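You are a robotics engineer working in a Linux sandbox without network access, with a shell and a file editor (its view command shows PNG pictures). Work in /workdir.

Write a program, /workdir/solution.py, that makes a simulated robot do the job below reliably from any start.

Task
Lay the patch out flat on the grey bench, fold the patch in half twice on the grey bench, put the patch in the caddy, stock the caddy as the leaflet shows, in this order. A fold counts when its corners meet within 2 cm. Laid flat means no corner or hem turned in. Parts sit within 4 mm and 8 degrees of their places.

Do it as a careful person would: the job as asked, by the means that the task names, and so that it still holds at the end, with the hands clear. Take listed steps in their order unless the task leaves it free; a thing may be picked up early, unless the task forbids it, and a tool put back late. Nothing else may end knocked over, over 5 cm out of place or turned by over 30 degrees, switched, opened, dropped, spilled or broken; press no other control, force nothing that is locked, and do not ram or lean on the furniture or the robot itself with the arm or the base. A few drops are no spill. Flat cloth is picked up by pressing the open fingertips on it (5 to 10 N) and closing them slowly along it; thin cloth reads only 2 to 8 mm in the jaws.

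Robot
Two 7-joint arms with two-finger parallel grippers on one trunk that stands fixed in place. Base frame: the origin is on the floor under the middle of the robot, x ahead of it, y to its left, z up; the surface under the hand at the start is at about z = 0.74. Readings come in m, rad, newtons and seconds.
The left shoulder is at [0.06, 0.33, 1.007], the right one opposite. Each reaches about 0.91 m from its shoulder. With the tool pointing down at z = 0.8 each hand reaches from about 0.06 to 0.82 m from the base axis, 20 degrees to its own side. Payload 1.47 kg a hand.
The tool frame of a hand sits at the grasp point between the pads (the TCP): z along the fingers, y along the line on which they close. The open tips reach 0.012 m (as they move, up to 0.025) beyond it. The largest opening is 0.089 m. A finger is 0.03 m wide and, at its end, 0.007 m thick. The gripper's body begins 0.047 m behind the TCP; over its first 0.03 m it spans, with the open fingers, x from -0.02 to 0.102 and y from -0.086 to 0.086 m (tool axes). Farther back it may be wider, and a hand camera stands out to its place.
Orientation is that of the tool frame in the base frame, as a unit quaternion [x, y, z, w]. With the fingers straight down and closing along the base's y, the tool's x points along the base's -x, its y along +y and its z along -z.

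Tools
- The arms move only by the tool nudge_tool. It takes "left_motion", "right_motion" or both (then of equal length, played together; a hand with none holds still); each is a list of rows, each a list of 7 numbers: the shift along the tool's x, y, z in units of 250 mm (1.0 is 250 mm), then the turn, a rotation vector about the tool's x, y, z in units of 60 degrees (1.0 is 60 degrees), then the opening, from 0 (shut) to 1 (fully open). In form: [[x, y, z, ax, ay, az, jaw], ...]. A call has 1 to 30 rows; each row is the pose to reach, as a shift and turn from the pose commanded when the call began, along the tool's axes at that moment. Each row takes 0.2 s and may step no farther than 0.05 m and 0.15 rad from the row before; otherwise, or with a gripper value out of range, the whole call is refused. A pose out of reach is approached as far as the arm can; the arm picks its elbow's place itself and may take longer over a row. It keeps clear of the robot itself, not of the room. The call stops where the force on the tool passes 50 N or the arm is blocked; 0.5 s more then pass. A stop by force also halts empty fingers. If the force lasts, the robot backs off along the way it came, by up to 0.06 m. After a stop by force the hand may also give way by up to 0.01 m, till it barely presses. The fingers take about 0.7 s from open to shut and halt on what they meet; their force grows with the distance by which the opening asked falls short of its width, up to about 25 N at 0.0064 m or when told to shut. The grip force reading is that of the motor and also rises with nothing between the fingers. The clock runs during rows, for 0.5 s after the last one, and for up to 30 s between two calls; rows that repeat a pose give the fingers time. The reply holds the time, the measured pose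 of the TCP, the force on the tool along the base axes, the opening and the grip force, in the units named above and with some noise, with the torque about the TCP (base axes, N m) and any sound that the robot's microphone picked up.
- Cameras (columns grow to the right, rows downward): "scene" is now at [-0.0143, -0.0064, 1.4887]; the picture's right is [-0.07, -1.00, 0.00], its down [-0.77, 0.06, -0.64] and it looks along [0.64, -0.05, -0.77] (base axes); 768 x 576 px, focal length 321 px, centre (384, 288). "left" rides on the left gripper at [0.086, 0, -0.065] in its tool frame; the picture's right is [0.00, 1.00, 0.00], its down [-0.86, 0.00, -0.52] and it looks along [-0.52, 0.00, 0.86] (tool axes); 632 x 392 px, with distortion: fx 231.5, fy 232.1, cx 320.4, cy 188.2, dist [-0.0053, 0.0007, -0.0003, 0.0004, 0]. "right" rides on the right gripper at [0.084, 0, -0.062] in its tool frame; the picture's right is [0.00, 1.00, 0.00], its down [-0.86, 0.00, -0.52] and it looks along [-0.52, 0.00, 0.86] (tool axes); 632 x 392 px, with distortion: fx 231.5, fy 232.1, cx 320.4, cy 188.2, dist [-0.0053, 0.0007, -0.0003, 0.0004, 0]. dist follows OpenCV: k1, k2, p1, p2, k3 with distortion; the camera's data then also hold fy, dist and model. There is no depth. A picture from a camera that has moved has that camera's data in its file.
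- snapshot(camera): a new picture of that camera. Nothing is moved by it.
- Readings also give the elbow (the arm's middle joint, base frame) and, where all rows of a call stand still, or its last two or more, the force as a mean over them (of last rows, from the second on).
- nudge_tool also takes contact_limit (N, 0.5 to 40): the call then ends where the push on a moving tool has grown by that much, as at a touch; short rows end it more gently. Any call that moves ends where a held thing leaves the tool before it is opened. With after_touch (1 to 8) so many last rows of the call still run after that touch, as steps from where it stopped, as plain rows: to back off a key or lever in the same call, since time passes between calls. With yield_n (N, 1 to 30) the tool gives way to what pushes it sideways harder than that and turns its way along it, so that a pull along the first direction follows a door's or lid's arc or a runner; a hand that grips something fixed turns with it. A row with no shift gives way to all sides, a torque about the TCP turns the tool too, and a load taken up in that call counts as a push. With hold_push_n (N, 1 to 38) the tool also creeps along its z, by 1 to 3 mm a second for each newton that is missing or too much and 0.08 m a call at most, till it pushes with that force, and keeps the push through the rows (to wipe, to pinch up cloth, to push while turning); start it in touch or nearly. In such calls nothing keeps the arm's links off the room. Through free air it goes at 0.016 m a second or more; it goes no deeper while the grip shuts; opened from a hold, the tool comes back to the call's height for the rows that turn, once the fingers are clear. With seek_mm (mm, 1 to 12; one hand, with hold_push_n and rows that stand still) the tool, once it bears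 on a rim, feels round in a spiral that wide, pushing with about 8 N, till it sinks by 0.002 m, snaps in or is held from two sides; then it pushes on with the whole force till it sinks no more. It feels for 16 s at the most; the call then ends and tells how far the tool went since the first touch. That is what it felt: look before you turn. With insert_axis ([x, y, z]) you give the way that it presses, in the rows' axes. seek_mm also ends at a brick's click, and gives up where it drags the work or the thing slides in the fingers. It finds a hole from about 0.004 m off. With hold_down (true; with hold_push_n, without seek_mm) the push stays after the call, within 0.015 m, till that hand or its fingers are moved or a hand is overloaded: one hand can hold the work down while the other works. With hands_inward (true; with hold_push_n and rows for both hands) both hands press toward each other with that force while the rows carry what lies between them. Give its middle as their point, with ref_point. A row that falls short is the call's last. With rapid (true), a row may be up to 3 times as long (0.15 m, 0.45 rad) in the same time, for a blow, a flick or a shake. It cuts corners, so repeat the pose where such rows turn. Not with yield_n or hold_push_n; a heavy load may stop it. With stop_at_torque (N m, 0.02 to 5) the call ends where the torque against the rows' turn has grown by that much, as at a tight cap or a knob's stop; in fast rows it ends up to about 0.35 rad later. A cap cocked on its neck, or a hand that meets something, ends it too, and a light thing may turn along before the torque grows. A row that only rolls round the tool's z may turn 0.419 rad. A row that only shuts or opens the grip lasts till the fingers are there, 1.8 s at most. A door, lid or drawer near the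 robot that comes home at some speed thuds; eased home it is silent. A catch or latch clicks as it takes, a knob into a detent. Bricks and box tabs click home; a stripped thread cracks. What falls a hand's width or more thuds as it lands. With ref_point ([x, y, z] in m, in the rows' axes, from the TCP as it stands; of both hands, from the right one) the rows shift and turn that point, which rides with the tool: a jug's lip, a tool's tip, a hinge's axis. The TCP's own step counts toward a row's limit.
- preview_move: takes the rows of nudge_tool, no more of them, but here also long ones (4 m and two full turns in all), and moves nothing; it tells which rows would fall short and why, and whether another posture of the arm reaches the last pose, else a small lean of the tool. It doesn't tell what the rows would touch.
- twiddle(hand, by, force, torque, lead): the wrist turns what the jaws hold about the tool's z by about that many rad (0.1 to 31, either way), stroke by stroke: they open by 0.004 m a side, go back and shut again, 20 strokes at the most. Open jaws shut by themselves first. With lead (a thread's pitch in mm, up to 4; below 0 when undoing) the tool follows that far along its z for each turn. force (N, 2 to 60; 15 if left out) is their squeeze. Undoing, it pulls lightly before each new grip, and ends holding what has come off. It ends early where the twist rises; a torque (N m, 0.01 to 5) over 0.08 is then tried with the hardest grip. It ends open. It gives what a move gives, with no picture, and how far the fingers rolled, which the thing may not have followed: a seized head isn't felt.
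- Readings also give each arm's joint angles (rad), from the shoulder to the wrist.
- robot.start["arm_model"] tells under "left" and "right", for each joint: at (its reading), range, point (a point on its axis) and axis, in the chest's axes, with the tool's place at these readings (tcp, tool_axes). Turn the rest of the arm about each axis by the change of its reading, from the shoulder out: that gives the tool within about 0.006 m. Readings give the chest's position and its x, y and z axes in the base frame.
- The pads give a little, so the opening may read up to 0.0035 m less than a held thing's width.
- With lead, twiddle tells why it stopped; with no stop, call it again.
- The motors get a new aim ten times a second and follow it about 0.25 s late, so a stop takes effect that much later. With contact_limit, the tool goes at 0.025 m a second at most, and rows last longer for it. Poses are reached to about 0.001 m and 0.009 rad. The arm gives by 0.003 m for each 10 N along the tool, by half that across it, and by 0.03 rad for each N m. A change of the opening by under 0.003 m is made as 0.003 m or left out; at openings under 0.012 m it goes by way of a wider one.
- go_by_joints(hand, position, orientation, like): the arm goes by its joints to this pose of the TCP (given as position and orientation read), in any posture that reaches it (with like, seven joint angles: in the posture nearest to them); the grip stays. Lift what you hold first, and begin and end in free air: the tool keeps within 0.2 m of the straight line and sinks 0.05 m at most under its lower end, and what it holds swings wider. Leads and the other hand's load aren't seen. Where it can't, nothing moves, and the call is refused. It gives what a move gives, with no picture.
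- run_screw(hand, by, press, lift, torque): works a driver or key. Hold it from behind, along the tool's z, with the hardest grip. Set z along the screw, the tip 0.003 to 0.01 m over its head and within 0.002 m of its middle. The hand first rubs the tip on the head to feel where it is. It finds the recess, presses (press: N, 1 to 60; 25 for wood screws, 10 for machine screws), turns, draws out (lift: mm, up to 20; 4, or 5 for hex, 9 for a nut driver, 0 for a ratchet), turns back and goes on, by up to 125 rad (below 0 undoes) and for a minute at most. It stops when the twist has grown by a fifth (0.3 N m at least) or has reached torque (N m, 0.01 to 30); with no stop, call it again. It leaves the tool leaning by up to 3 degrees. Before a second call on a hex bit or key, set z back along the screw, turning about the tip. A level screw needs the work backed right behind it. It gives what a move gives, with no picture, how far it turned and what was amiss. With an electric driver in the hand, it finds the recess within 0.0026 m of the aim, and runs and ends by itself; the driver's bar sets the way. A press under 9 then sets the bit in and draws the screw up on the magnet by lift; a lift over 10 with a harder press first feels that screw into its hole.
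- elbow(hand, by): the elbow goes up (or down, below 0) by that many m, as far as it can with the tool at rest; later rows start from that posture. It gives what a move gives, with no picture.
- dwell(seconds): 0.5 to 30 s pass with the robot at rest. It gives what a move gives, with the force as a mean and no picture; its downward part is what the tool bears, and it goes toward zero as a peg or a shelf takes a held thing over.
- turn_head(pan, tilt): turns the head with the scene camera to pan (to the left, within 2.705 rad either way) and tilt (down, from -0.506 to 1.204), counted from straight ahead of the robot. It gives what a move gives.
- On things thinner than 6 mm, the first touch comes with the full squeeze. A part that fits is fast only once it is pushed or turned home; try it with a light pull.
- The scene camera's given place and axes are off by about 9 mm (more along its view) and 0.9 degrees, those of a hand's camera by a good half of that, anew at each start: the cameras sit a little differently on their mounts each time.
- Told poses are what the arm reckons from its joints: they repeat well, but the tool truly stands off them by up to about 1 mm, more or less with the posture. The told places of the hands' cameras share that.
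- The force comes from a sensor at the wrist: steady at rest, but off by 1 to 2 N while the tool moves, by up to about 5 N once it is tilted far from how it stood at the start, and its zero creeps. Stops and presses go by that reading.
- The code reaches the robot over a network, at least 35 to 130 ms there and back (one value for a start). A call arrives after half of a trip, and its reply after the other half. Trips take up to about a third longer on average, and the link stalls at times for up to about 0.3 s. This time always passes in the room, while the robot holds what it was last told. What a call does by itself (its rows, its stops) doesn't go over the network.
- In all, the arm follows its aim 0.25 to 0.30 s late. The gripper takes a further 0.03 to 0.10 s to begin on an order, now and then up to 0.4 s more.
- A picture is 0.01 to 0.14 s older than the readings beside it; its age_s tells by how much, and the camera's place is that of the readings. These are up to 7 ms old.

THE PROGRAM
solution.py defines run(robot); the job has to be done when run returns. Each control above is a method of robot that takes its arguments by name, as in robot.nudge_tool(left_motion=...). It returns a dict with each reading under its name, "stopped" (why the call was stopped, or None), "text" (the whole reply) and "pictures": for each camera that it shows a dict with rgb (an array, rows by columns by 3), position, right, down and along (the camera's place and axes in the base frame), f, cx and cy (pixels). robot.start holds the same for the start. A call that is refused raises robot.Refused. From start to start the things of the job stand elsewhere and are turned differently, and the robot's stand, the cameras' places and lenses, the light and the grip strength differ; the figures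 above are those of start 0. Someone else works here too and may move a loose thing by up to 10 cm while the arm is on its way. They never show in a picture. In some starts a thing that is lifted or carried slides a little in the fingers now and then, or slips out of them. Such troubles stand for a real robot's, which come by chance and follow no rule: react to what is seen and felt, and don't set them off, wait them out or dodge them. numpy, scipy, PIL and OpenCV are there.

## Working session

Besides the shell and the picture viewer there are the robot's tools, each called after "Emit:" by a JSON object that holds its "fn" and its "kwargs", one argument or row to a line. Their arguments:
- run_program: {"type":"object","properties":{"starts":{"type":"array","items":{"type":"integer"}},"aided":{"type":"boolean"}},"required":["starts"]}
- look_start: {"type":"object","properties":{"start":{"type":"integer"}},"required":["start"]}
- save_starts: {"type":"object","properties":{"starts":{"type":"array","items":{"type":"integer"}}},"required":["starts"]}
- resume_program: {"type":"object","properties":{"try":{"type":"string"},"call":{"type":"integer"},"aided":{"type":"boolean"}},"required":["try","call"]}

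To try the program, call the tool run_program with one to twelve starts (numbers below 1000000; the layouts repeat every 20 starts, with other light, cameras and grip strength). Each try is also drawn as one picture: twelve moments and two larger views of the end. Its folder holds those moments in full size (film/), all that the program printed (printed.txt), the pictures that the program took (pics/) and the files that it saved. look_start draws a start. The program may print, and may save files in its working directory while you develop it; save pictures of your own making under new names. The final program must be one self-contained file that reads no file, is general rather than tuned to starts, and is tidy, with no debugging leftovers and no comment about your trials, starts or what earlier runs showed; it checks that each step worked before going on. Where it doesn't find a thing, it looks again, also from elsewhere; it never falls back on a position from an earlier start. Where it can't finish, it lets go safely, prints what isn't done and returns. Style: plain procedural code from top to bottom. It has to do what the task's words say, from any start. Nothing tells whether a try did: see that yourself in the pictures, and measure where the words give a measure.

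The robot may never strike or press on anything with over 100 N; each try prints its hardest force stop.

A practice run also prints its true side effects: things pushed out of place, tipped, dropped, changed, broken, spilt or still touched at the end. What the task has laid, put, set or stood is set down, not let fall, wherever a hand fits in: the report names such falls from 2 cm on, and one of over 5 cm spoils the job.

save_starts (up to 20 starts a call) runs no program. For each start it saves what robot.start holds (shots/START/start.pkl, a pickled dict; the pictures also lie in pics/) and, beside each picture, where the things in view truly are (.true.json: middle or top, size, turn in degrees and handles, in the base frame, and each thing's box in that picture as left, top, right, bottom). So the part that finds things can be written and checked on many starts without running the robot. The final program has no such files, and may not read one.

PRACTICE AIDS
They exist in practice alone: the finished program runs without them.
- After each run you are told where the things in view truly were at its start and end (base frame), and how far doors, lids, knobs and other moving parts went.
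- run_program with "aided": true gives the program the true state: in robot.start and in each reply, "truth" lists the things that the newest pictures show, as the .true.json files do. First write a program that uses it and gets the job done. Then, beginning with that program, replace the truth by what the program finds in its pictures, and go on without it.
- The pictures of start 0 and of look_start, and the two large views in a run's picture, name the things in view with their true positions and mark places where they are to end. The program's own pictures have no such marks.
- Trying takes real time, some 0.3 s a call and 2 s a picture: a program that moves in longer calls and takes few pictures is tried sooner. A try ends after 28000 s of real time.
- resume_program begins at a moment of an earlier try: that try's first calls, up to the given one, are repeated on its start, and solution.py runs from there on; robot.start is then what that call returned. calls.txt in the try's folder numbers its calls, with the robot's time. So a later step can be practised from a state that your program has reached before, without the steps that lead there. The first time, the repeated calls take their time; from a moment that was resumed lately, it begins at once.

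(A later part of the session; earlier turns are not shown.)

```bash
cd /workdir/dev; cat survey.py
```

```text
PLAN_ORIGIN, PLAN_SHAPE, PLAN_PITCH = np.array([0.1, -0.85]), (480, 800), 0.002
CADDY_SIZE, TRAY_SIZE, TRAY_MIDDLE = (0.2994, 0.266), (0.22, 0.25), (-0.032, 0.0)
RACK_TOP, RACK_LINE = 0.024, 0.1136

# In the leaflet's order. rim, cap: radius and depth of the round top; mark: the height of the telling colour;
# seat: the place along the rack, from the caddy's middle; socket: the width of a round hole there.
PARTS = {
    "eyelet tin": dict(width=0.033, height=0.041, rim=0.0168, cap=0.002, mark=0.012, seat=0.1096, socket=0.0355),
    "needle case": dict(width=0.022, height=0.062, rim=0.0105, cap=0.02, mark=0.061, seat=0.0725, socket=0.0215),
    "twine spool": dict(width=0.027, height=0.056, rim=0.0136, cap=0.003, mark=0.02, seat=0.0381, socket=0.0295),
    "beeswax block": dict(width=0.028, height=0.042, rim=None, cap=0.0, mark=0.041, seat=0.0041, socket=None),
    "pole splint": dict(width=0.016, height=0.066, rim=0.0055, cap=0.0, mark=0.066, seat=-0.0254, socket=0.0177),
    "seam sealer bottle": dict(width=0.024, height=0.07, rim=0.0071, cap=0.013, mark=0.069, seat=-0.0565, socket=0.0257),
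    "patch tape roll": dict(width=0.044, height=0.03, rim=0.0125, cap=0.0, mark=0.029, seat=-0.1026, socket=None),
}


def tones(rgb):
    """Each pixel against the bench's grey: the logs of green over red, of green over blue and of the brightness."""
    logs = np.log(cv2.GaussianBlur(rgb, (0, 0), 0.7).astype(np.float32) + 4)
    a, b = logs[..., 1] - logs[..., 0], logs[..., 1] - logs[..., 2]
    grey = (np.abs(a) < 0.3) & (np.abs(b) < 0.3) & (rgb[..., 1] > 65)
    return [tone - np.median(tone[grey]) for tone in (a, b, logs[..., 1])]


def coloured(cam, name):
    """The pixels that have the telling colour of a thing."""
    if "tones" not in cam:
        cam["tones"] = tones(cam["rgb"])
    a, b, light = cam["tones"]
    return {
        "bench": lambda: (np.abs(a) < 0.045) & (np.abs(b) < 0.07) & (light > -0.5) & (light < 0.25),
        "bright": lambda: (np.abs(a) < 0.1) & (np.abs(b) < 0.15) & (cv2.morphologyEx(light, cv2.MORPH_TOPHAT, np.ones((27, 27))) > 0.2),
        "patch": lambda: (a > 0.03) & (a < 0.25) & (a + b > 0.26),
        "caddy": lambda: (a < -0.12) & (a > -0.4) & (b > 0.2) & (b < 0.65),
        "eyelet tin": lambda: (a > 0.15) & (b < -0.25),
        "needle case": lambda: (a < -0.25) & (a + b < 0.04) & (b > 0.12) & (b < 0.48) & (a > -0.6),
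        "twine spool": lambda: (a < -0.7) & (b < 0.4),
        "beeswax block": lambda: (a > -0.36) & (b > 0.68),
        "pole splint": lambda: (np.abs(a) < 0.2) & (a + b < 0.25) & (cv2.morphologyEx(light, cv2.MORPH_BLACKHAT, np.ones((17, 17))) > 0.45),
        "seam sealer bottle": lambda: (a > 0.3) & (b > 0.15),
        "patch tape roll": lambda: (a < -0.42) & (b > 0.44) & (a + b > 0),
    }[name]()


def votes(cams, names, height):
    """For each cell of the plan on a level, how many views show one of these colours there, and how many see the cell."""
    count = np.zeros((*PLAN_SHAPE, 2), np.float32)
    for cam in cams:
        seen = ~hidden_pixels(cam)
        layers = np.dstack([seen & np.any([coloured(cam, name) for name in names], 0), seen]).astype(np.float32)
        count += plan_view(cam, PLAN_ORIGIN, PLAN_SHAPE, PLAN_PITCH, state["bench_z"] + height, layers)
    return count[..., 0], count[..., 1]


def share(cams, names, height):
    shown, seen = votes(cams, names, height)
    return shown / np.maximum(seen, min(len(cams), 3))


def largest_blob(cells):
    labels, count = ndimage.label(cells)
    return labels == 1 + np.argmax(np.bincount(labels.ravel(), minlength=2)[1:])


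def circle(radius, height, depth=0.0, centre=(0.0, 0.0), count=36):
    """Points of an edge: place, normal, height, and how much lower the outline runs where that side faces the camera."""
    return np.array([[*(centre + radius * unit(way)), *unit(way), height, depth] for way in np.arange(count) * 360 / count])


def rectangle(size, height, depth=0.0, centre=(0.0, 0.0), count=9):
    return np.array([[*(centre + np.array(size) / 2 * (unit(way) + t * unit(way + 90))), *unit(way), height, depth]
                     for way in (0, 90, 180, 270) for t in np.linspace(-0.85, 0.85, count)])


def contrast(cams, edges, level, places):
    """How clearly the views show the edges of a thing that stands on a level, for each of the places (x, y, turn)."""
    spin, total, count = np.exp(1j * np.radians(places[:, 2:])), 0.0, 0.0
    points, normals = edges[:, :2] @ [1, 1j] * spin + places[:, :2] @ [[1], [1j]], edges[:, 2:4] @ [1, 1j] * spin
    for cam in cams:
        if "smooth" not in cam:
            smooth = cv2.GaussianBlur(cam["rgb"].astype(np.float32), (0, 0), 0.6)
            cam["smooth"] = np.dstack([smooth / np.median(smooth), ~hidden_pixels(cam)]).astype(np.float32)
        facing = ((cam["position"][:2] @ [1, 1j] - points) / normals).real > 0
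        z = state["bench_z"] + level + edges[:, 4] - facing * edges[:, 5]
        pixel = np.hypot(np.abs(points - cam["position"][:2] @ [1, 1j]), cam["position"][2] - z) / cam["f"]
        sides = []
        for side in (points - pixel * normals, points + pixel * normals):
            uv = project(cam, np.dstack([side.real, side.imag, z])).astype(np.float32)
            sides.append(cv2.remap(cam["smooth"], uv[..., 0], uv[..., 1], cv2.INTER_CUBIC))
        seen, step = sides[0][..., 3] * sides[1][..., 3] > 0.9, np.linalg.norm((sides[0] - sides[1])[..., :3], axis=2)
        total, count = total + np.sum(seen * step / (step + 0.3), 1), count + np.sum(seen, 1)
    return total / np.maximum(count, 0.6 * len(edges))


def fit_edges(cams, edges, level, guess, reach, swing=0.0):
    """The place near a guess at which the edges show best, and how well they do."""
    best, steps = np.array(guess, float), max(4, int(reach / 0.0012))
    for _ in range(4):
        shifts = np.linspace(-reach, reach, 2 * steps + 1)
        places = best + np.stack(np.meshgrid(shifts, shifts, np.unique(np.linspace(-swing, swing, 9))), -1).reshape(-1, 3)
        scores = contrast(cams, edges, level, places)
        best, reach, swing, steps = places[np.argmax(scores)], 1.2 * reach / steps, 0.3 * swing, 3
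    return best, scores.max()


def top_edges(name):
    part = PARTS[name]
    return circle(part["rim"], part["height"], part["cap"]) if part["rim"] else rectangle((0.0275, 0.0195), part["height"])


def mean_round(cams, images, xy, height, reach):
    """The mean of one image for each view, round a point."""
    return np.mean([plan_view(cam, xy - reach, (9, 9), reach / 4, state["bench_z"] + height, image.astype(np.float32))
                    for cam, image in zip(cams, images)])


def standing_on(cams, name, free, level):
    """The places on a level where a part may stand, each with how well its colour and its edges show."""
    part, found = PARTS[name], []
    shown = ndimage.gaussian_filter(share(cams, [name], level + part["mark"]), 0.25 * part["width"] / PLAN_PITCH) * free
    peaks = np.argwhere((shown == ndimage.maximum_filter(shown, 15)) & (shown > 0.06))
    for cell in sorted(peaks, key=lambda cell: -shown[tuple(cell)])[:12]:
        guess, reach = [*(PLAN_ORIGIN + PLAN_PITCH * cell), 0], 0.3 * (part["width"] + part["height"] - part["mark"])
        place, clear = fit_edges(cams, top_edges(name), level, guess, reach, 0 if part["rim"] else 80)
        found.append(dict(place=place, level=level, lying=False, across=part["width"], edges=top_edges(name), shown=shown[tuple(cell)], clear=clear))
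    return found


def lying_on(cams, name, free, level):
    """The same for a part that lies on its side. Its turn is the bearing from its foot to its top."""
    part, found = PARTS[name], []
    grid = PLAN_PITCH * np.moveaxis(np.indices((41, 41)) - 20, 0, -1)
    for across, top in [(part["width"], part["width"] / 2)] if part["rim"] else [(0.028, 0.02), (0.02, 0.028)]:
        colours = {"pole splint": ["bright"], "seam sealer bottle": ["bright", name]}.get(name, [name])
        shown = share(cams, colours, level + top + 0.004)
        bars = [(np.abs(grid @ unit(turn)) < part["height"] / 2) & (np.abs(grid @ unit(turn + 90)) < across / 2) for turn in range(0, 180, 15)]
        shown = np.array([cv2.filter2D(shown, -1, bar / bar.sum()) * free for bar in bars])
        k, *cell = np.unravel_index(np.argmax(shown), shown.shape)
        edges = rectangle((part["height"], across), top)
        place, clear = fit_edges(cams, edges, level, [*(PLAN_ORIGIN + PLAN_PITCH * np.array(cell)), 15 * k], 0.008, 15)
        ends = [mean_round(cams, [cam["tones"][2] for cam in cams], place[:2] + way * (0.8 * part["height"] / 2) * unit(place[2]), level + 1.4 * top, 0.003)
                for way in (1, -1)]
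        place[2] += 180 * ((ends[0] < ends[1]) != (name == "seam sealer bottle"))
        found.append(dict(place=place, level=level, lying=True, across=across, edges=edges, shown=shown.max(), clear=clear, ends=ends))
    return found


def plan_places():
    return PLAN_ORIGIN + PLAN_PITCH * np.moveaxis(np.indices(PLAN_SHAPE), 0, -1)


def find_bench(cams):
    """Notes the bench's front and left edge, and the ground that the leaflet covers."""
    cells = plan_places()
    x, y = np.moveaxis(cells, -1, 0)
    bench = largest_blob(ndimage.binary_opening(share(cams, ["bench", "patch"], 0) > 0.6, iterations=4))
    guess = np.median(x[np.argmax(bench[:, bench.any(0)], 0), 0])
    edge = np.array([[0, along, 1, 0, 0, 0] for along in np.linspace(0.0, 0.4, 60)])
    state["front"], state["left"] = fit_edges(cams, edge, 0, [guess, 0, 0], 0.006)[0][0] + 0.0045, y[bench].max()
    blocked = (np.abs(x - state["front"] - 0.48) < 0.11) & (np.abs(state["left"] - y - 0.7) < 0.4)
    blocked = ndimage.binary_opening(blocked & (votes(cams, ["bench", "patch"], 0)[0] < 0.5), iterations=6)
    state["leaflet"] = cells[::5, ::5][blocked[::5, ::5]]


def seat_edges(name):
    part, centre = PARTS[name], (RACK_LINE, PARTS[name]["seat"])
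    if name == "patch tape roll":
        return circle(0.011, 0.044, 0.0, centre, 24)
    return circle(part["socket"] / 2, RACK_TOP, 0, centre, 24) if part["rim"] else rectangle((0.03, 0.022), RACK_TOP, 0, centre, 6)


def caddy_edges(empty):
    """The caddy's outline, its tray's and the seats of the parts that are not in it yet."""
    walls = [rectangle(CADDY_SIZE, RACK_TOP, RACK_TOP, count=15), rectangle(TRAY_SIZE, RACK_TOP, 0, TRAY_MIDDLE, 12)]
    return np.vstack(walls + [seat_edges(name) for name in empty])


def find_caddy(cams, names):
    wood = ndimage.binary_closing(share(cams, ["caddy"], RACK_TOP) > 0.7, iterations=3)
    wood = ndimage.binary_opening(ndimage.binary_fill_holes(wood), iterations=8)
    box = box_of(plan_places()[largest_blob(wood)])
    return fit_edges(cams, caddy_edges(names), 0, [*box.mean(0), wrap(bearing(box[1] - box[0]), 90)], 0.01, 2)


def tour(robot, hand):
    """Pictures of the bench from several sides."""
    stops = {"left": [((0.32, 0.28), 1.1, -20, 30), ((0.5, 0.3), 1.04, -80, 30), ((0.45, 0.1), 1.05, -150, 15),
                      ((0.32, -0.05), 1.0, -30, 35), ((0.4, 0.0), 1.07, 60, 10), ((0.45, 0.12), 0.98, 0, 40)],
             "right": [((0.08, -0.9), 1.08, 0, 25), ((0.16, -0.87), 1.02, 80, 25), ((0.2, -0.82), 1.04, 150, 15),
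                       ((0.12, -0.68), 1.0, 20, 15), ((0.14, -0.67), 1.04, -70, 20), ((0.06, -0.72), 0.96, 0, 40)]}[hand]
    origin = np.array([state["front"], state["left"]]) if hand == "right" else np.zeros(2)
    return [look(robot, hand, pose(origin + xy, z, heading, JAW_MAX, lean * unit(heading))) for xy, z, heading, lean in stops]


def calibrated_tour(robot, hand):
    cams = tour(robot, hand)
    for cam in cams: keep('cal' + hand[0].upper(), cam)  #D
    state["mount"][hand] = mount_error(cams)
    return [remounted(cam, state["mount"][hand]) for cam in cams]


def note_things(cams, names):
    """Notes where the caddy and the loose parts stand, and from where on to the left the bench is free."""
    state["caddy"] = find_caddy(cams, names)[0]
    state["parts"] = find_parts(cams, names)
    state["obstacles"] = [(place[:2], PARTS[name]["width"] / 2, PARTS[name]["height"]) for name, place in state["parts"].items()]
    ends = [place[1] + (0.07 if top > 0.06 else 0.055) for place, _, top in state["obstacles"]]
    limit = max(ends + [state["leaflet"][:, 1].max(initial=0) + 0.05, 0.0])
    state["limit"] = max(limit, min(limit + 0.02, 0.08))


def survey(robot):
    """Calibrates the hand cameras and finds the bench and what is on it. Gives the patch's place."""
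    settle_posture(robot, "right", pose([0.33, -0.42], 1.05, 20, JAW_MAX))
    settle_posture(robot, "left", pose([0.35, 0.25], 1.08, 0, JAW_MAX))
    cams = calibrated_tour(robot, "left")
    find_bench(cams)
    move(robot, {"left": [pose([0.35, 0.55], 1.06, 0, 0.06)]})
    cams += calibrated_tour(robot, "right")
    find_bench(cams)
    note_things(cams, PARTS)
    return plan_places()[largest_blob(share(cams, ["patch"], 0.01) > 0.6)].mean(0)
```

```bash
cd /workdir/dev; cat stock.py; cat dbg.py; cat exp24.py; cat exp26.py; cat exp27.py; cat /tmp/t.py
```

```text
SEAT_FLOOR = 0.006
CARRY_HEIGHT = 0.095


def seat_of(name):
    return state["caddy"][:2] + turned(np.array([RACK_LINE, PARTS[name]["seat"]]), state["caddy"][2])


def seat_height(name):
    return RACK_TOP if name == "patch tape roll" else SEAT_FLOOR


def grip_height(name):
    """How far above a part's foot the fingertips take it."""
    return 0.008 if name == "patch tape roll" else 0.025


def part_pose(name, xy, foot, heading, jaw):
    """The right hand's pose round a part whose foot is so high above the bench."""
    return pose(xy, state["bench_z"] + foot + grip_height(name) + tips_beyond_tcp(PARTS[name]["width"]), heading, jaw)


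def foot_height(name):
    return measured("right")[2] - part_pose(name, (0, 0), 0, 0, 0)[2]


def holds_part(name):
    return abs(width("right") - PARTS[name]["width"] + 0.001) < 0.004


def room_round(name, xy, heading, jaw):
    """The least gap between the hand and other things when it takes a part there."""
    rim = rectangle(CADDY_SIZE, 0, count=25)[:, :2]
    things = [(state["caddy"][:2] + turned(point, state["caddy"][2]), 0.0, RACK_TOP) for point in rim]
    things += [(point, -0.02, 0.2) for point in state["leaflet"]]
    things += [(state["parts"][other][:2] if other in state["parts"] else seat_of(other), part["width"] / 2, part["height"])
               for other, part in PARTS.items() if other != name]
    gaps = [0.012]
    for place, radius, top in things:
        ahead, aside, rise = (place - xy) @ unit(heading), abs((place - xy) @ unit(heading + 90)), top - grip_height(name)
        back, front, side = (0.016, 0.016, 0.009) if rise < 0.025 else (0.02, 0.02, 0.022) if rise < 0.064 else (0.04, 0.115, 0.045)
        if rise > 0:
            gaps.append(np.hypot(max(ahead - front, -ahead - back, 0), max(aside - jaw / 2 - side, 0)) - radius)
    return min(gaps)


def grasp_heading(name, place, jaw):
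    """The heading that leaves the hand most room, with the camera away from the arm's base."""
    out = azimuth("right", place)
    turns = np.arange(-150.0, 151, 10) if PARTS[name]["rim"] else wrap(place[2] - out + np.array([90, -90]))
    near = np.linalg.norm(place[:2] - SHOULDER["right"]) < 0.36
    costs = [abs(out + turn + 90) / 90 - 1000 * room_round(name, place[:2], out + turn, jaw)
             + max(abs(turn) - (60 if near else 150), 0) / 5 for turn in turns]
    log('HEADING', name, round(out + turns[np.argmin(costs)]), 'az', round(out), 'room %.4f' % room_round(name, place[:2], out + turns[np.argmin(costs)], jaw))  #D
    return out + turns[np.argmin(costs)]


def pick_part(robot, name):
    """Looks at a part from right above it, takes it and lifts it. False if it is not there or not held."""
    part, place = PARTS[name], state["parts"][name]
    jaw, cams = part["width"] + 0.012, []
    heading = grasp_heading(name, place, jaw)
    for foot in (0.15, 0.075):
        cams.append(look(robot, "right", part_pose(name, place, foot, heading, JAW_MAX)))
        keep('pick', cams[-1]); watch()  #D
        place, clear = fit_edges(cams[-1:], top_edges(name), 0, place, 0.005, 0 if part["rim"] else 6)
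        log('PICK', name, place.round(4), round(clear, 2), truth(name))  #D
        if clear < 0.36:
            return False
    place = fit_edges(cams, top_edges(name), 0, place, 0.002, 0 if part["rim"] else 2)[0]
    if not part["rim"]:
        heading += wrap(place[2] + 90 - heading, 180)
    move(robot, {"right": [part_pose(name, place, foot, heading, jaw) for foot in (0.07, 0.065, 0.06, 0.055)]})
    if move(robot, {"right": [part_pose(name, place, 0, heading, jaw)]}, step=0.01, contact_limit=4):
        move(robot, {"right": [part_pose(name, place, 0, heading, part["width"] + gap) for gap in (0.006, 0.002, -0.003, -0.01, -0.01, -0.01)]})
    log('GRIP', name, width('right'), state['reading']['right_grip_force'], state['reading']['right_force'])  #D
    if not holds_part(name):
        move(robot, {"right": [changed(measured("right"), jaw=jaw)]})
    move(robot, {"right": [part_pose(name, place, foot, heading, state["pose"]["right"][6]) for foot in (0.02, CARRY_HEIGHT)]}, step=0.025)
    return holds_part(name)


def see_seat(robot, name):
    """Looks down on a part's seat and notes where the caddy stands. True if the part sits there, None if the caddy is gone."""
    over = seat_of(name) + max(-0.04 - PARTS[name]["seat"], 0) * unit(state["caddy"][2] + 90)
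    cam = look(robot, "right", pose(over, state["bench_z"] + 0.145, state["caddy"][2] - 90, JAW_MAX))
    keep('seat', cam); watch()  #D
    caddy, clear = fit_edges([cam], caddy_edges(list(PARTS)[list(PARTS).index(name) + 1:]), 0, state["caddy"], 0.007, 1.5)
    log('CADDY', caddy.round(4), round(clear, 2))  #D
    if clear < 0.33:
        return None
    state["caddy"] = caddy
    place, clear = fit_edges([cam], top_edges(name), seat_height(name), [*seat_of(name), caddy[2]], 0.008)
    shown = colour_at([cam], name, place, seat_height(name))
    log('SEAT', name, (place[:2] - seat_of(name)).round(4), round(clear, 2), round(shown, 2), truth(name))  #D
    if clear > 0.36 and shown > 0.1 and np.linalg.norm(place[:2] - seat_of(name)) < 0.004:
        return True
    caddy, clear = fit_edges([cam], seat_edges(name), 0, caddy, 0.0012)
    log('SOCKET', (caddy - state["caddy"]).round(4), round(clear, 2))  #D
    if clear > 0.4:
        state["caddy"] = caddy
    return False


def release_part(robot, name):
    p, jaw = measured("right"), PARTS[name]["width"] + 0.012
    move(robot, {"right": [changed(p, jaw=jaw)]})
    move(robot, {"right": [changed(p, jaw=jaw, z=p[2] + 0.06), part_pose(name, p, CARRY_HEIGHT, p[3], JAW_MAX)]}, step=0.03)


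def seat_part(robot, name):
    """Carries the held part to its seat and lowers it in, feeling for the hole. If it won't go in, it goes back."""
    back, grip, seat, home = measured("right"), state["pose"]["right"][6], seat_of(name), seat_height(name)
    heading = state["caddy"][2] - 90
    move(robot, {"right": [part_pose(name, seat, CARRY_HEIGHT, heading, grip)]}, step=0.02)
    for reach in (4, 8):
        if holds_part(name):
            move(robot, {"right": [part_pose(name, seat, home + 0.034, heading, grip)]}, step=0.025)
        if holds_part(name):
            move(robot, {"right": [part_pose(name, seat, home - 0.004, heading, grip)]}, step=0.004, contact_limit=4)
        log('DOWN', name, 'foot %.4f' % foot_height(name), state['reading']['right_force'], state['reading']['right_ft_torque'])  #D
        if holds_part(name) and foot_height(name) > home + 0.011:
            move(robot, {"right": [measured("right")] * 3}, hold_push_n=8, seek_mm=reach)
            log('SEEK', name, 'foot %.4f' % foot_height(name), (measured('right')[:2] - seat).round(4))  #D
        if not holds_part(name) or foot_height(name) < home + 0.011:
            break
    else:
        move(robot, {"right": [changed(measured("right"), z=back[2]), back, changed(back, z=back[2] - CARRY_HEIGHT + 0.02)]}, step=0.02)
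        move(robot, {"right": [changed(back, z=back[2] - CARRY_HEIGHT - 0.01)]}, step=0.005, contact_limit=4)
    release_part(robot, name)


def stock_caddy(robot):
    """Puts the parts in their seats in the leaflet's order. Gives the names of those that are not in."""
    for name in PARTS:
        for attempt in range(5):
            sits = see_seat(robot, name)
            if sits:
                break
            if attempt or sits is None or name not in state["parts"]:
                log('RESURVEY')  #D
                note_things(tour(robot, "right"), list(PARTS)[list(PARTS).index(name):])
                see_seat(robot, name)
            if name in state["parts"] and pick_part(robot, name):
                seat_part(robot, name)
            tidy_posture(robot, "right")
        state["parts"].pop(name, None)

import time, pickle, os
_T0=time.time()
def log(*a):
    with open('log.txt','a') as f: print(*a,file=f)
def trace(hands):
    r=state['reading']
    extra=[l for l in r['text'].split('\n') if not l.startswith(('left_','right_','chest','head','clock')) and 'joints allow' not in l]
    log('%6.1f (%5.0f)'%(r['clock'],time.time()-_T0), r['stopped'] or '', *[f"{h[0]} {np.round(measured(h)[:3],4).tolist()} {np.round(measured(h)[3:6]).tolist()} F{r[h+'_force']} w{r[h+'_gripper_width']} g{r[h+'_grip_force']} q{np.round(r[h+'_joint angles'],1).tolist()}" for h in hands], *extra)
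def truth(name='patch'):
    for t in state.get('truth') or []:
        if t['name']==name: return t
_N=[0]
def keep(label,cam):
    t=truth()
    _N[0]+=1
    log('PIC',_N[0],label,*([t['own_corners'],t['lies_open'],t['top_z']] if t and label in ('see','scene','tray') else []))
    pickle.dump({'cam':cam,'truth':state.get('truth'),'label':label},open('k%03d_%s.pkl'%(_N[0],label),'wb'))
def begin(robot):
    state['reading']=robot.start
    state['truth']=robot.start.get('truth')
    for h in ('left','right'):
        r=robot.start
        sign = -1 if h == "left" else 1
        q=r[h+'_joint angles']
        state['pose'][h]=pose(r[h+'_position'],0,azimuth(h,r[h+'_position'])-sign*np.degrees(q[6]), 0.0 if r[h+'_grip_force']>10 else r[h+'_gripper_width'])
        state['pose'][h]=measured(h)
def own_corners(robot):
    snapshot(robot,'scene'); t=truth()
    if t is None:
        for c in ('left','right'):
            snapshot(robot,c); t=t or truth()
    return np.array(t['own_corners']) if t else np.zeros((4,3))
def gaps(robot,label):
    c=own_corners(robot); t=truth() or {}
    d=np.linalg.norm(c[:,None]-c[None],axis=2)
    log('GAPS',label,np.round(1000*(c-c[0]))[1:].astype(int).tolist(),'max %.0f pairs %.0f'%(1000*d.max(),1000*min(max(d[0,1],d[2,3]),max(d[0,3],d[1,2]))),t.get('lies_open'),t.get('top_z')); return c
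def true_survey():
    b=truth('grey bench')['top']; state['front']=b[0]-0.355; state['left_edge']=b[1]+0.62; state['held_x']=0
    parts=[t for t in state['truth'] if 'tilt' in t and t['name'] not in ('leaflet','caddy')]
    state['obstacles']=[(np.array(t['centre'][:2]),max(t['size'][:2])/2,t['size'][2]) for t in parts]
    lf=truth('leaflet')
    state['limit']=max([t['centre'][1]+(0.07 if t['size'][2]>0.06 else 0.055) for t in parts]+[0.0,lf['centre'][1]+0.26 if lf else b[1]+0.12])
    log('SURVEY',state['front'],state['limit'])
_W={}
def watch():
    for t in state.get('truth') or []:
        if 'tilt' in t:
            c=np.array(t['centre']); o=_W.get(t['name'])
            if o is not None and np.linalg.norm(c-o)>0.0025: log('  MOVED',t['name'],o,c,t['tilt'],t['yaw'])
            _W[t['name']]=c
def in_hand(name):
    t=truth(name)
    if t: log('INHAND',name,np.round(1000*(np.array(t['centre'][:2])-measured('right')[:2]),1),'foot %.1f'%(1000*(t['foot_top_z'][0]-.74-foot_height(name))),'tilt',t['tilt'],'yaw',t['yaw'])

def calibrate_left(robot):
    cams=[]
    for xy,z,heading,lean in [((0.32,0.28),1.10,-20,30),((0.50,0.30),1.04,-80,30),((0.45,0.10),1.05,-150,15),((0.32,-0.05),1.0,-30,35),((0.40,0.0),1.07,60,10),((0.45,0.12),0.98,0,40)]:
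        cams.append(look(robot,'left',pose(xy,z,heading,JAW_MAX,lean*unit(heading))))
        keep('calL',cams[-1])
    state['mount']['left']=mount_error(cams)

def calibrate_right(robot,b):
    cams=[]; o=np.array([b[0]-.355,b[1]])
    for xy,z,heading,lean in [((0.08,-0.28),1.08,0,25),((0.16,-0.25),1.02,80,25),((0.2,-0.2),1.04,150,15),((0.12,-0.06),1.0,20,15),((0.14,-0.05),1.04,-70,20),((0.06,-0.1),0.96,0,40)]:
        cams.append(look(robot,'right',pose(o+xy,z,heading,JAW_MAX,lean*unit(heading))))
        keep('calR',cams[-1])

def shape(label,o):
    log(label,'box',np.round(sides_of(box_of(o)),3),'area %.4f'%area_of(o),'hems',np.round(sides_of(hem_corners(o)),3),'gaps',np.round(np.linalg.norm(corner_gaps(o),axis=1),3))

def run(robot):
    begin(robot); true_survey()
    c=truth()['centre'][:2]; b=truth('grey bench')['top']; tray=np.array([b[0]-.182,b[1]-.33])
    settle_posture(robot,'right',pose([0.33,-0.42],1.05,20,JAW_MAX))
    settle_posture(robot,'left',pose([0.35,0.25],1.08,0,JAW_MAX))
    calibrate_left(robot)
    park(robot,'left')
    keep('scene',snapshot(robot,'scene'))
    calibrate_right(robot,b)
    park(robot,'right')
    o=see_patch(robot,c)
    for attempt in range(3):
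        o=lay_flat(robot,o)
        if o is None: return
        log('STAGE flat',state['reading']['clock'],truth()['lies_open']); shape('FOLD0',o)
        o=first_fold(robot,o); gaps(robot,'fold1'); shape('STRIP',o)
        if area_of(o)>.056 or area_of(o)<.047: continue
        o=turn_strip(robot,o); gaps(robot,'turned'); shape('STRIP',o)
        log('STAGE strip',state['reading']['clock'])
        o=second_fold(robot,o); gaps(robot,'fold2'); shape('SQUARE',o)
        if .023<area_of(o)<.029: break
    else: return
    log('STAGE square',state['reading']['clock'])
    put_in_caddy(robot,o,tray)
    keep('tray',look(robot,'right',pose(tray-[0.06,0],0.95,0,JAW_MAX,(22,0)))); gaps(robot,'tray')

def run(robot):
    begin(robot); watch()
    c=survey(robot)
    log('SURVEY',state['front'],state['left'],state['limit'],c,state['caddy'],{k:v.round(4).tolist() for k,v in state['parts'].items()})
    stock_caddy(robot)

def run(robot):
    begin(robot); watch()
    c=survey(robot)
    rng=np.random.default_rng(int(1e4*abs(robot.start['right_position'][0])))
    cad=state['caddy'][:2]
    spots=[cad+[-.08,.05],cad+[.01,-.05],cad+[-.08,-.06]]
    for k,name in enumerate(rng.permutation(list(PARTS))):
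        name=str(name)
        if not pick_part(robot,name): continue
        xy=spots[k] if k<3 else state['parts'][name][:2]
        h=azimuth('right',xy)+rng.uniform(-70,70); g=state['pose']['right'][6]
        move(robot,{'right':[part_pose(name,xy,.095,h,g)]})
        p=changed(part_pose(name,xy,.06,h,g),lean=(60 if name not in ('patch tape roll','eyelet tin') else 75)*unit(h))
        move(robot,{'right':[changed(p,z=p[2]+.05),p]})
        move(robot,{'right':[changed(p,jaw=.07)]*3})
        move(robot,{'right':[changed(p,z=p[2]+.12,jaw=.07),pose(xy,.95,h,JAW_MAX)]})
        keep('drop',snapshot(robot,'right')); watch(); tidy_posture(robot,'right')
    for c in tour(robot,'right'): keep('lost',c); watch()
    for name in PARTS:
        snapshot(robot,'scene'); t=truth(name)
        if t and t['centre'][2]>.7:
            keep('near',look(robot,'right',pose(np.array(t['centre'][:2])+[0,.04],.9,-90,JAW_MAX))); watch()
exec(open('/workdir/dev/data.py').read())
import time
cases=[(f'/workdir/runs/050_start{s}','lost') for s in (120,122,125,129,131,136)]+[(f'/workdir/runs/049_start{s}','calR') for s in (100,103,110)]
for d,lab in cases:
    L=load(d+f'/k*{lab}.pkl'); T={}
    for v in L+load(d+'/k*near.pkl'):
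        for t in v['truth']:
            if 'centre' in t: T[t['name']]=t
            elif t['name']=='grey bench': state['front']=t['top'][0]-.355; state['left']=t['top'][1]+.62
    cams=[v['cam'] for v in L]
    if lab=='calR': e=mount_error(cams); cams=[remounted(c,e) for c in cams]
    state['caddy'],cl=find_caddy(cams,NAMES)
    cells=plan_places(); ahead, aside = np.moveaxis(cells - [state["front"], 0], -1, 0)
    along, across = ((cells - state["caddy"][:2]) @ unit(state["caddy"][2] + way) for way in (0, 90))
    free = (ahead > 0) & (ahead < 0.52) & (aside < state["left"]) & (aside > state["left"] - 1.24)
    ins=(np.abs(along) < 0.152) & (np.abs(across) < 0.135)
    print(d[-12:],'caddy',np.round(1000*(state['caddy'][:2]-T['caddy']['centre'][:2]),1),round(cl,2))
    for n in NAMES:
        t0=time.time(); F=[]
        for lev in (0,.006,.012):
            fr=free&(ins if lev else ~ins); F+=standing_on(cams,n,fr,lev)+lying_on(cams,n,fr,lev)
        F.sort(key=lambda f:-f['shown']*f['clear']**2)
        print('  %-6s tilt %3d z%.3f'%(n[:6],T[n]['tilt'],T[n]['foot_top_z'][0]),*['| %s L%2d e%3.0f s%.2f c%.2f'%('LY' if f['lying'] else 'st',1000*f['level'],1000*np.linalg.norm(f['place'][:2]-T[n]['centre'][:2]),f['shown'],f['clear']) for f in F[:3]],'t%.0f d%.2f'%(F[0]['place'][2],np.diff(F[0]['ends'])[0]) if F[0]['lying'] else '')
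```

```bash
cd /workdir/dev; cat calib.py cloth.py; cat folds.py
```

```text
def rays(cam, uv):
    """Unit rays through pixels, in the camera's own axes (right, down, along)."""
    matrix = np.array([[cam["f"], 0, cam["cx"]], [0, cam.get("fy", cam["f"]), cam["cy"]], [0, 0, 1.0]])
    xy = cv2.undistortPoints(np.asarray(uv, float).reshape(-1, 1, 2), matrix, np.asarray(cam.get("dist", np.zeros(5)), float))
    v = np.column_stack([xy.reshape(-1, 2), np.ones(len(xy))])
    return v / np.linalg.norm(v, axis=1, keepdims=True)


def axes(cam):
    return np.array([cam["right"], cam["down"], cam["along"]])


def on_level(cam, uv, z):
    """Where the rays through pixels meet the level z."""
    directions = rays(cam, uv) @ axes(cam)
    return cam["position"][:2] + directions[:, :2] * (z - cam["position"][2]) / directions[:, 2:]


def remounted(cam, error):
    """The camera's data with the error of its mount (shift and turn, in its own axes) taken out."""
    right, down, along = Rotation.from_rotvec(error[3:]).as_matrix().T @ axes(cam)
    return dict(cam, position=cam["position"] + error[:3] @ axes(cam), right=right, down=down, along=along)


def meeting_points(places, directions, track, count):
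    """For each track, the point nearest to all of its rays."""
    across = np.eye(3) - directions[:, :, None] * directions[:, None, :]
    lhs, rhs = np.tile(1e-9 * np.eye(3), (count, 1, 1)), np.zeros((count, 3))
    np.add.at(lhs, track, across)
    np.add.at(rhs, track, np.einsum("nij,nj->ni", across, places))
    return np.linalg.solve(lhs, rhs[..., None])[..., 0]


def mount_error(cams):
    """Finds how a hand camera sits off its told mount: the rays to a feature from all views must meet."""
    sift, view, ray, looks = cv2.SIFT_create(1500, contrastThreshold=0.012, enable_precise_upscale=True), [], [], []
    for k, cam in enumerate(cams):
        points, look = sift.detectAndCompute(cv2.cvtColor(cam["rgb"], cv2.COLOR_RGB2GRAY), None)
        small = [n for n, p in enumerate(points) if p.size < 10]
        view += [k] * len(small)
        ray.append(rays(cam, [points[n].pt for n in small]))
        looks.append(np.sqrt(look[small] / look[small].sum(1, keepdims=True)))
    view, ray, first = np.array(view), np.vstack(ray), np.cumsum([0] + [len(look) for look in looks])
    pairs = np.array([(first[i] + a.queryIdx, first[j] + a.trainIdx) for i in range(len(cams)) for j in range(i)
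                      for a, b in cv2.BFMatcher().knnMatch(looks[i], looks[j], k=2) if a.distance < 0.82 * b.distance])

    def misses(error, seen, track):
        views = [remounted(cam, error) for cam in cams]
        places = np.array([v["position"] for v in views])[view[seen]]
        directions = np.einsum("nk,nkl->nl", ray[seen], np.array([axes(v) for v in views])[view[seen]])
        reach = meeting_points(places, directions, track, track.max() + 1)[track] - places
        depth = np.maximum(np.sum(reach * directions, 1), 1e-3)
        return cams[0]["f"] * (reach / depth[:, None] - directions), depth

    def worst(error, seen, track):
        miss, depth = misses(error, seen, track)
        size = np.where((depth > 0.12) & (depth < 2.5), np.linalg.norm(miss, axis=1), np.inf)
        return ndimage.maximum(size, track, track)

    error, prior = np.zeros(6), np.array([0.005] * 3 + [0.008] * 3)
    for gate, scale in ((8.0, 1.0), (2.0, 0.4), (0.9, 0.2), (0.7, 0.2)):
        good = pairs[worst(error, pairs.ravel(), np.arange(pairs.size) // 2)[::2] < gate]
        graph = sparse.coo_matrix((np.ones(len(good)), good.T), (len(view), len(view)))
        seen = np.unique(good)
        track = np.unique(sparse.csgraph.connected_components(graph, directed=False)[1][seen], return_inverse=True)[1]
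        fits = worst(error, seen, track) < 2 * gate
        seen, track = seen[fits], np.unique(track[fits], return_inverse=True)[1]
        fit = optimize.least_squares(lambda e: np.r_[misses(e, seen, track)[0].ravel(), 0.1 * e / prior], error,
                                     x_scale=prior, loss="cauchy", f_scale=scale, max_nfev=30)
        error = fit.x
    log('mount', np.round(1000*error,1), len(seen), np.round(250*np.sqrt(np.diag(np.linalg.inv(fit.jac.T@fit.jac))),2))
    return error


SIDE = 0.32
PITCH = 0.001


def greenness(rgb):
    """Colour of each pixel against the bench's grey: log of green over red and of green over blue."""
    logs = np.log(cv2.GaussianBlur(rgb, (0, 0), 0.7).astype(np.float32) + 4)
    a, b = logs[..., 1] - logs[..., 0], logs[..., 1] - logs[..., 2]
    grey = (np.abs(a) < 0.3) & (np.abs(b) < 0.3) & (rgb[..., 1] > 65)
    return a - np.median(a[grey]), b - np.median(b[grey])


def cloth_pixels(rgb):
    a, b = greenness(rgb)
    green = ndimage.binary_opening((a > 0.03) & (a + b > 0.26) & (b > 0.1) & (rgb[..., 1] > 18), iterations=1)
    labels, count = ndimage.label(green)
    if not count:
        return green
    blob = labels == 1 + np.argmax(np.bincount(labels.ravel())[1:])
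    return ndimage.binary_fill_holes(blob | ndimage.binary_closing(blob, iterations=3))


def hidden_pixels(cam):
    """The rim of a hand camera's picture and the part that the open fingers cover."""
    hidden = np.ones(cam["rgb"].shape[:2], np.uint8)
    clear = [(3, 3), (628, 3), (628, 330), (520, 330), (440, 222), (385, 222), (385, 335), (255, 335), (255, 222),
             (200, 222), (120, 330), (3, 330)]
    return cv2.fillPoly(hidden, [np.array(clear)], 0).astype(bool)


def outline_of(cam, z):
    """The patch's outline on the level z, anticlockwise, and whether the picture shows all of it."""
    pixels = cloth_pixels(cam["rgb"])
    if pixels.sum() < 400:
        return None, False
    origin = on_level(cam, np.argwhere(pixels).mean(0)[::-1], z)[0] - 0.4
    plan = plan_view(cam, origin, (800, 800), PITCH, z, cv2.GaussianBlur(pixels.astype(np.float32), (0, 0), 0.7)) > 0.5
    contours = cv2.findContours(plan.astype(np.uint8), cv2.RETR_EXTERNAL, cv2.CHAIN_APPROX_NONE)[0]
    if not contours:
        return None, False
    outline = origin + PITCH * max(contours, key=cv2.contourArea)[:, 0, ::-1]
    if cv2.contourArea(outline.astype(np.float32), True) < 0:
        outline = outline[::-1]
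    return outline, not (pixels & hidden_pixels(cam)).any()


def area_of(outline):
    return cv2.contourArea(outline.astype(np.float32))


def middle_of(outline):
    m = cv2.moments((outline * 1000).astype(np.float32))
    return np.array([m["m10"], m["m01"]]) / m["m00"] / 1000


def inside(outline, xy):
    """How far a point lies inside the outline (below 0: outside)."""
    return cv2.pointPolygonTest(outline.astype(np.float32), (float(xy[0]), float(xy[1])), True)


def box_of(outline):
    """Corners (anticlockwise) of the smallest rectangle round the outline."""
    box = cv2.boxPoints(cv2.minAreaRect((outline * 1000).astype(np.float32))).astype(float) / 1000
    return box if cv2.contourArea(box.astype(np.float32), True) > 0 else box[::-1]


def sides_of(polygon):
    return np.linalg.norm(np.roll(polygon, -1, 0) - polygon, axis=1)


def corners_of(outline):
    """The four points of the outline that reach farthest into the corners of its box."""
    box = box_of(outline)
    ways = [unit(bearing(box[k] - box[k - 1])) + unit(bearing(box[k] - box[(k + 1) % 4])) for k in range(4)]
    return np.array([outline[outline @ way > (outline @ way).max() - 0.001].mean(0) for way in ways])


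def hem_corners(outline):
    """Where straight lines through the four sides of the outline meet (anticlockwise)."""
    box, lines = box_of(outline), []
    for a, b in zip(box, np.roll(box, -1, 0)):
        along = (outline - a) @ (b - a) / np.sum((b - a) ** 2)
        side = outline[(np.abs(along - 0.5) < 0.36) & ((outline - a) @ unit(bearing(b - a) + 90) < 0.05)]
        if len(side) < 10:
            return box
        dx, dy, x, y = cv2.fitLine((1000 * side).astype(np.float32), cv2.DIST_HUBER, 0, 0.01, 0.001).ravel()
        lines.append([-dy, dx, (dx * y - dy * x) / 1000])
    lines = np.array(lines, float)
    return np.array([np.linalg.solve(lines[[k - 1, k], :2], lines[[k - 1, k], 2]) for k in range(4)])


def middle_line(outline, towards):
    """The two ends of the line that halves the outline and runs most nearly that way."""
    corners = hem_corners(outline)
    middles = (corners + np.roll(corners, 1, 0)) / 2
    k = np.argmax([unit(bearing(middles[n - 2] - middles[n])) @ unit(towards) for n in range(4)])
    centre, line = middles.mean(0), bearing(middles[k - 2] - middles[k])
    along = (outline[np.abs((outline - centre) @ unit(line + 90)) < 0.025] - centre) @ unit(line)
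    return centre + np.median(along[along < 0]) * unit(line), centre + np.median(along[along > 0]) * unit(line)


def see_patch(robot, near, height=0.5):
    """Looks down on the patch with the left hand, again from elsewhere till all of it is in view."""
    near = np.array(near, float)
    for attempt in range(4):
        xy = [max(near[0] - 0.21 * height, 0.24), near[1]]
        cam = look(robot, "left", pose(xy, state["bench_z"] + height - 0.093, 0, JAW_MAX, (22, 0)))
        outline, whole = outline_of(cam, state["bench_z"] + 0.003)
        if whole:
            keep('see', cam)  #D
            tidy_posture(robot, "left")
            return outline
        if outline is not None:
            near = (outline.min(0) + outline.max(0)) / 2 - [0.02, 0]
        height = min(height + 0.05, 0.58)
    return outline
INWARD = {"left": -1, "right": 1}
OVERHANG = 0.026


def drop_crease(robot, hands, jaw):
    """Lets go of a crease and tips it forward as the fingers leave."""
    move(robot, {hand: [changed(measured(hand), jaw=jaw)] for hand in hands})
    move(robot, {hand: [changed(measured(hand), z=measured(hand)[2] + 0.03, xy=measured(hand)[:2] + [0.03, 0]),
                        changed(measured(hand), z=measured(hand)[2] + 0.07, xy=measured(hand)[:2] + [0.04, 0])] for hand in hands})
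    let_go(robot, hands, jaw)


def first_fold(robot, outline):
    """Pinches the patch at both ends of its middle line, lifts it till it hangs double, lowers it before the bench
    and draws it on over the front edge, which keeps both halves taut."""
    right, left = middle_line(outline, 90)
    line, front = bearing(left - right), state["front"]
    log('FOLD1', right.round(4), left.round(4), truth()['own_corners'])  #D
    inward, jaw = 0.012 * unit(line), 0.042
    grasps = {"right": (right + inward + [0.001, 0], line, jaw, np.zeros(2)), "left": (left - inward + [0.001, 0], line, jaw, np.zeros(2))}
    held = pinch(robot, grasps, (0.0,))
    log('GATHER', width('right'), width('left'))  #D
    if held:
        span = span_now()
        y = state["limit"] + 0.04 + span / 2
        held = carry(robot, [(middle_now(), 0.2, line_now(), span), ([front + 0.05, y], 0.2, 90, span)])
    if held:
        span = stretch(robot, 0.2, 0.04)
        gaps(robot, 'hang')  #D
        held = (carry(robot, [([front - 0.035, y], 0.2, 90, span), ([front - 0.035, y], 0.04, 90, span), ([front + 0.02, y], 0.02, 90, span)], lean=(-20, 0), step=0.035)
                and carry(robot, [([front + 0.2, y], 0.011, 90, span)], step=0.03))
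        gaps(robot, 'drawn')  #D
    set_down(robot)
    drop_crease(robot, grasps, 0.03)
    park(robot, "right")
    return see_patch(robot, [front + 0.14, state["limit"] + 0.2])


def slide_patch(robot, xy, heading, stations):
    """Presses the left hand's open fingertips on the patch and slides it over the bench. A station: place and heading."""
    jaw, lean = 0.08, -14 if stations[-1][0][0] < 0.34 else 0
    if hover(robot, {"left": (xy, heading, jaw, None)}, lean=lean):
        move(robot, {"left": [measured("left")] * 8}, hold_push_n=3)
        p = measured("left")
        move(robot, {"left": [changed(p, xy=p[:2] + place - xy, heading=turn, lean=turned(p[4:6], turn - heading)) for place, turn in stations]},
             step=0.015, turn=0.1, hold_push_n=3)
    let_go(robot, ["left"], jaw)


def scoop_pose(hand, tip, height, lean, jaw):
    """A hand's pose, pointing down and toward the other hand, with the lower finger's tip at this place and height."""
    side = INWARD[hand]
    p = pose(tip, state["bench_z"] + height, 0, jaw, (0, side * lean))
    _, y, z = rotation(p).as_matrix().T
    p[:3] -= side * y * jaw / 2 + tips_beyond_tcp(jaw) * z
    return p


def sweep(robot, tips, stations, **options):
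    """Takes scooping hands through stations: ahead of and inward from their tips' places, height, lean and opening."""
    return move(robot, {hand: [scoop_pose(hand, tip + [ahead, INWARD[hand] * inward], height, lean, jaw)
                               for ahead, inward, height, lean, jaw in stations] for hand, tip in tips.items()}, **options)


def scoop(robot, corners):
    """Takes corners that stand out over the bench's front edge by their faces: a finger dips beside each, goes under it
    and raises it, then the other shuts on it. Gives the places of the fingertips."""
    tips = {hand: np.array([state["front"] - 0.023, y + INWARD[hand] * 0.021]) for hand, y in corners.items()}
    sweep(robot, tips, [(0, -0.08, 0.15, 45, 0.066), (0, -0.06, 0.02, 45, 0.066)])
    sweep(robot, tips, [(0, -0.026, -0.033, 45, 0.066), (0, -0.003, -0.033, 45, 0.066)], step=0.015, contact_limit=6)
    sweep(robot, tips, [(0, 0, 0.004, 45, 0.045), (0.008, 0, 0.006, 45, 0.045)], step=0.008)
    tips = {hand: tip + [0.008, 0] for hand, tip in tips.items()}
    sweep(robot, tips, [(0, 0, 0.006, 45, jaw) for jaw in (0.036, 0.027, 0.018, 0.009, 0, 0, 0)])
    for hand in tips: log('GATHER scoop', hand, width(hand), state['reading'][hand + '_grip_force'])  #D
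    return tips


def near_corners(outline):
    """The outline's right and left corner on the robot's side."""
    return np.array([outline[outline @ way < (outline @ way).min() + 0.001].mean(0) for way in (unit(45), unit(-45))])


def ordered_corners(outline):
    """The near right, far right, far left and near left corner."""
    corners = hem_corners(outline)
    return np.roll(corners, -np.argmin(corners @ unit(45)), 0)


def slide_to_edge(robot, outline):
    """Slides the patch square to the bench till its near end stands out over the front edge, clear of the parts.
    Gives the near corners, reckoned from the far ones since the end droops."""
    lengths, y = sides_of(ordered_corners(outline))[[0, 2], None], max(0.22, state["limit"] + 0.12)
    for attempt in range(4):
        corners = ordered_corners(outline)
        turn = bearing(corners[1] + corners[2] - corners[0] - corners[3])
        near = corners[1:3] - lengths * unit(turn)
        middle = (near + corners[1:3]).mean(0) / 2
        squared = middle + np.array([turned(corner - middle, -turn) for corner in near])
        shift = np.array([state["front"] - OVERHANG - squared[:, 0].mean(), y - squared[0, 1]])
        log('GAPS slide', shift.round(4), round(turn, 1), near.round(4).tolist(), truth()['own_corners'], state["front"] - OVERHANG, y)  #D
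        if abs(shift[0]) < 0.004 and abs(shift[1]) < 0.015 and abs(turn) < 3:
            return near
        slide_patch(robot, middle, turn, [(middle + shift, 0)])
        outline = see_patch(robot, middle + shift)
        if outline is None:
            break
    return None


def turn_strip(robot, outline):
    """Turns the strip on the bench till its open hems face the right hand."""
    near, far = middle_line(outline, 0)
    place = np.array([state["front"] + 0.19, max(0.3, state["limit"] + 0.2)])
    slide_patch(robot, (near + far) / 2, bearing(far - near), [(place, 0), (place, 90)])
    return see_patch(robot, place)


def scene_corners(robot):
    cam = snapshot(robot, "scene")
    keep('scene', cam)  #D
    return near_corners(outline_of(cam, state["bench_z"] + 0.003)[0])


def withdraw(robot, tips, height, lean):
    """Opens scooping hands and draws the lower fingers out from under the corners."""
    sweep(robot, tips, [(0, inward, height + rise, lean - upright, 0.02) for inward, rise, upright in
                        ((0.003, 0, 0), (-0.015, 0.003, 3), (-0.035, 0.022, 10), (-0.04, 0.16, 15))], step=0.02)


def second_fold(robot, outline):
    """Lifts the strip by one end, draws it on over the front edge and lays the held end back on the free one."""
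    state["reading"] = robot.turn_head(pan=0.7, tilt=1.1)
    scene_error = scene_corners(robot) - ordered_corners(outline)[[0, 3]]
    log('FOLD2 scene error', scene_error.round(4).tolist())  #D
    held = slide_to_edge(robot, outline)
    tips = scoop(robot, {"right": held[0, 1], "left": held[1, 1]})
    sweep(robot, tips, [(ahead, 0.004, height, lean, 0) for ahead, height, lean in
                        ((0.03, 0.06, 50), (0.12, 0.2, 65), (0.16, 0.35, 65), (-0.03, 0.35, 65), (-0.03, 0.23, 65))])
    gaps(robot, 'hang')  #D
    sweep(robot, tips, [(ahead, 0.004, height, 60, 0) for ahead, height in ((0.1, 0.19), (0.2, 0.13), (0.25, 0.12))], step=0.03)
    for stations in (((0.14, 0.135, 60), (0.07, 0.09, 55)), ((0.02, 0.035, 50), (0, 0.012, 45))):
        way = scene_corners(robot) - scene_error - held
        log('GAPS true', truth()['own_corners'], 'free', (way + held).round(4).tolist(), way.round(4).tolist())  #D
        aims = {hand: tips[hand] + [way[k, 0] - 0.006, way[:, 1].mean()] for k, hand in enumerate(("right", "left"))}
        sweep(robot, aims, [(ahead, 0.003, height, lean, 0) for ahead, height, lean in stations], step=0.02)
    withdraw(robot, aims, 0.012, 45)
    park(robot, "right")
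    return see_patch(robot, (aims["left"] + aims["right"]) / 2 + [0.07, 0])


def trailing(xy, height, hang, lean):
    """The right hand's pose with the packet's corner: as it lies (hang 0) or with its diagonal upright (hang 1)."""
    p = pose(xy, state["bench_z"] + height, -45 * hang, 0, hang * np.array([-25, 25]) + (1 - hang) * np.array([0, lean]))
    p[:3] -= tips_beyond_tcp(0) * rotation(p).apply([0, 0, 1.0])
    return p


def put_in_caddy(robot, outline, tray):
    """Lifts the packet by its four open corners and trails it down in the tray along its diagonal."""
    held = slide_to_edge(robot, outline)
    park(robot, "left")
    gaps(robot, 'slid')  #D
    start, end = scoop(robot, {"right": held[0, 1]})["right"], tray + [-0.066, -0.06]
    move(robot, {"right": [trailing(start + 0.02, 0.08, 0.5, 45), trailing(start + [0.05, 0.02], 0.2, 1, 45),
                           trailing([start[0] + 0.03, state["limit"] + 0.06], 0.32, 1, 45), trailing(end + 0.135, 0.32, 1, 45)]})
    tidy_posture(robot, "right")
    gaps(robot, 'carried')  #D
    move(robot, {"right": [trailing(end + ahead, height, hang, 28) for ahead, height, hang in
                           ((0.135, 0.22, 1), (0.113, 0.176, 1), (0.064, 0.106, 0.7), (0.014, 0.041, 0.2), (0, 0.02, 0))]}, step=0.03)
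    withdraw(robot, {"right": end}, 0.02, 28)
    return True
```

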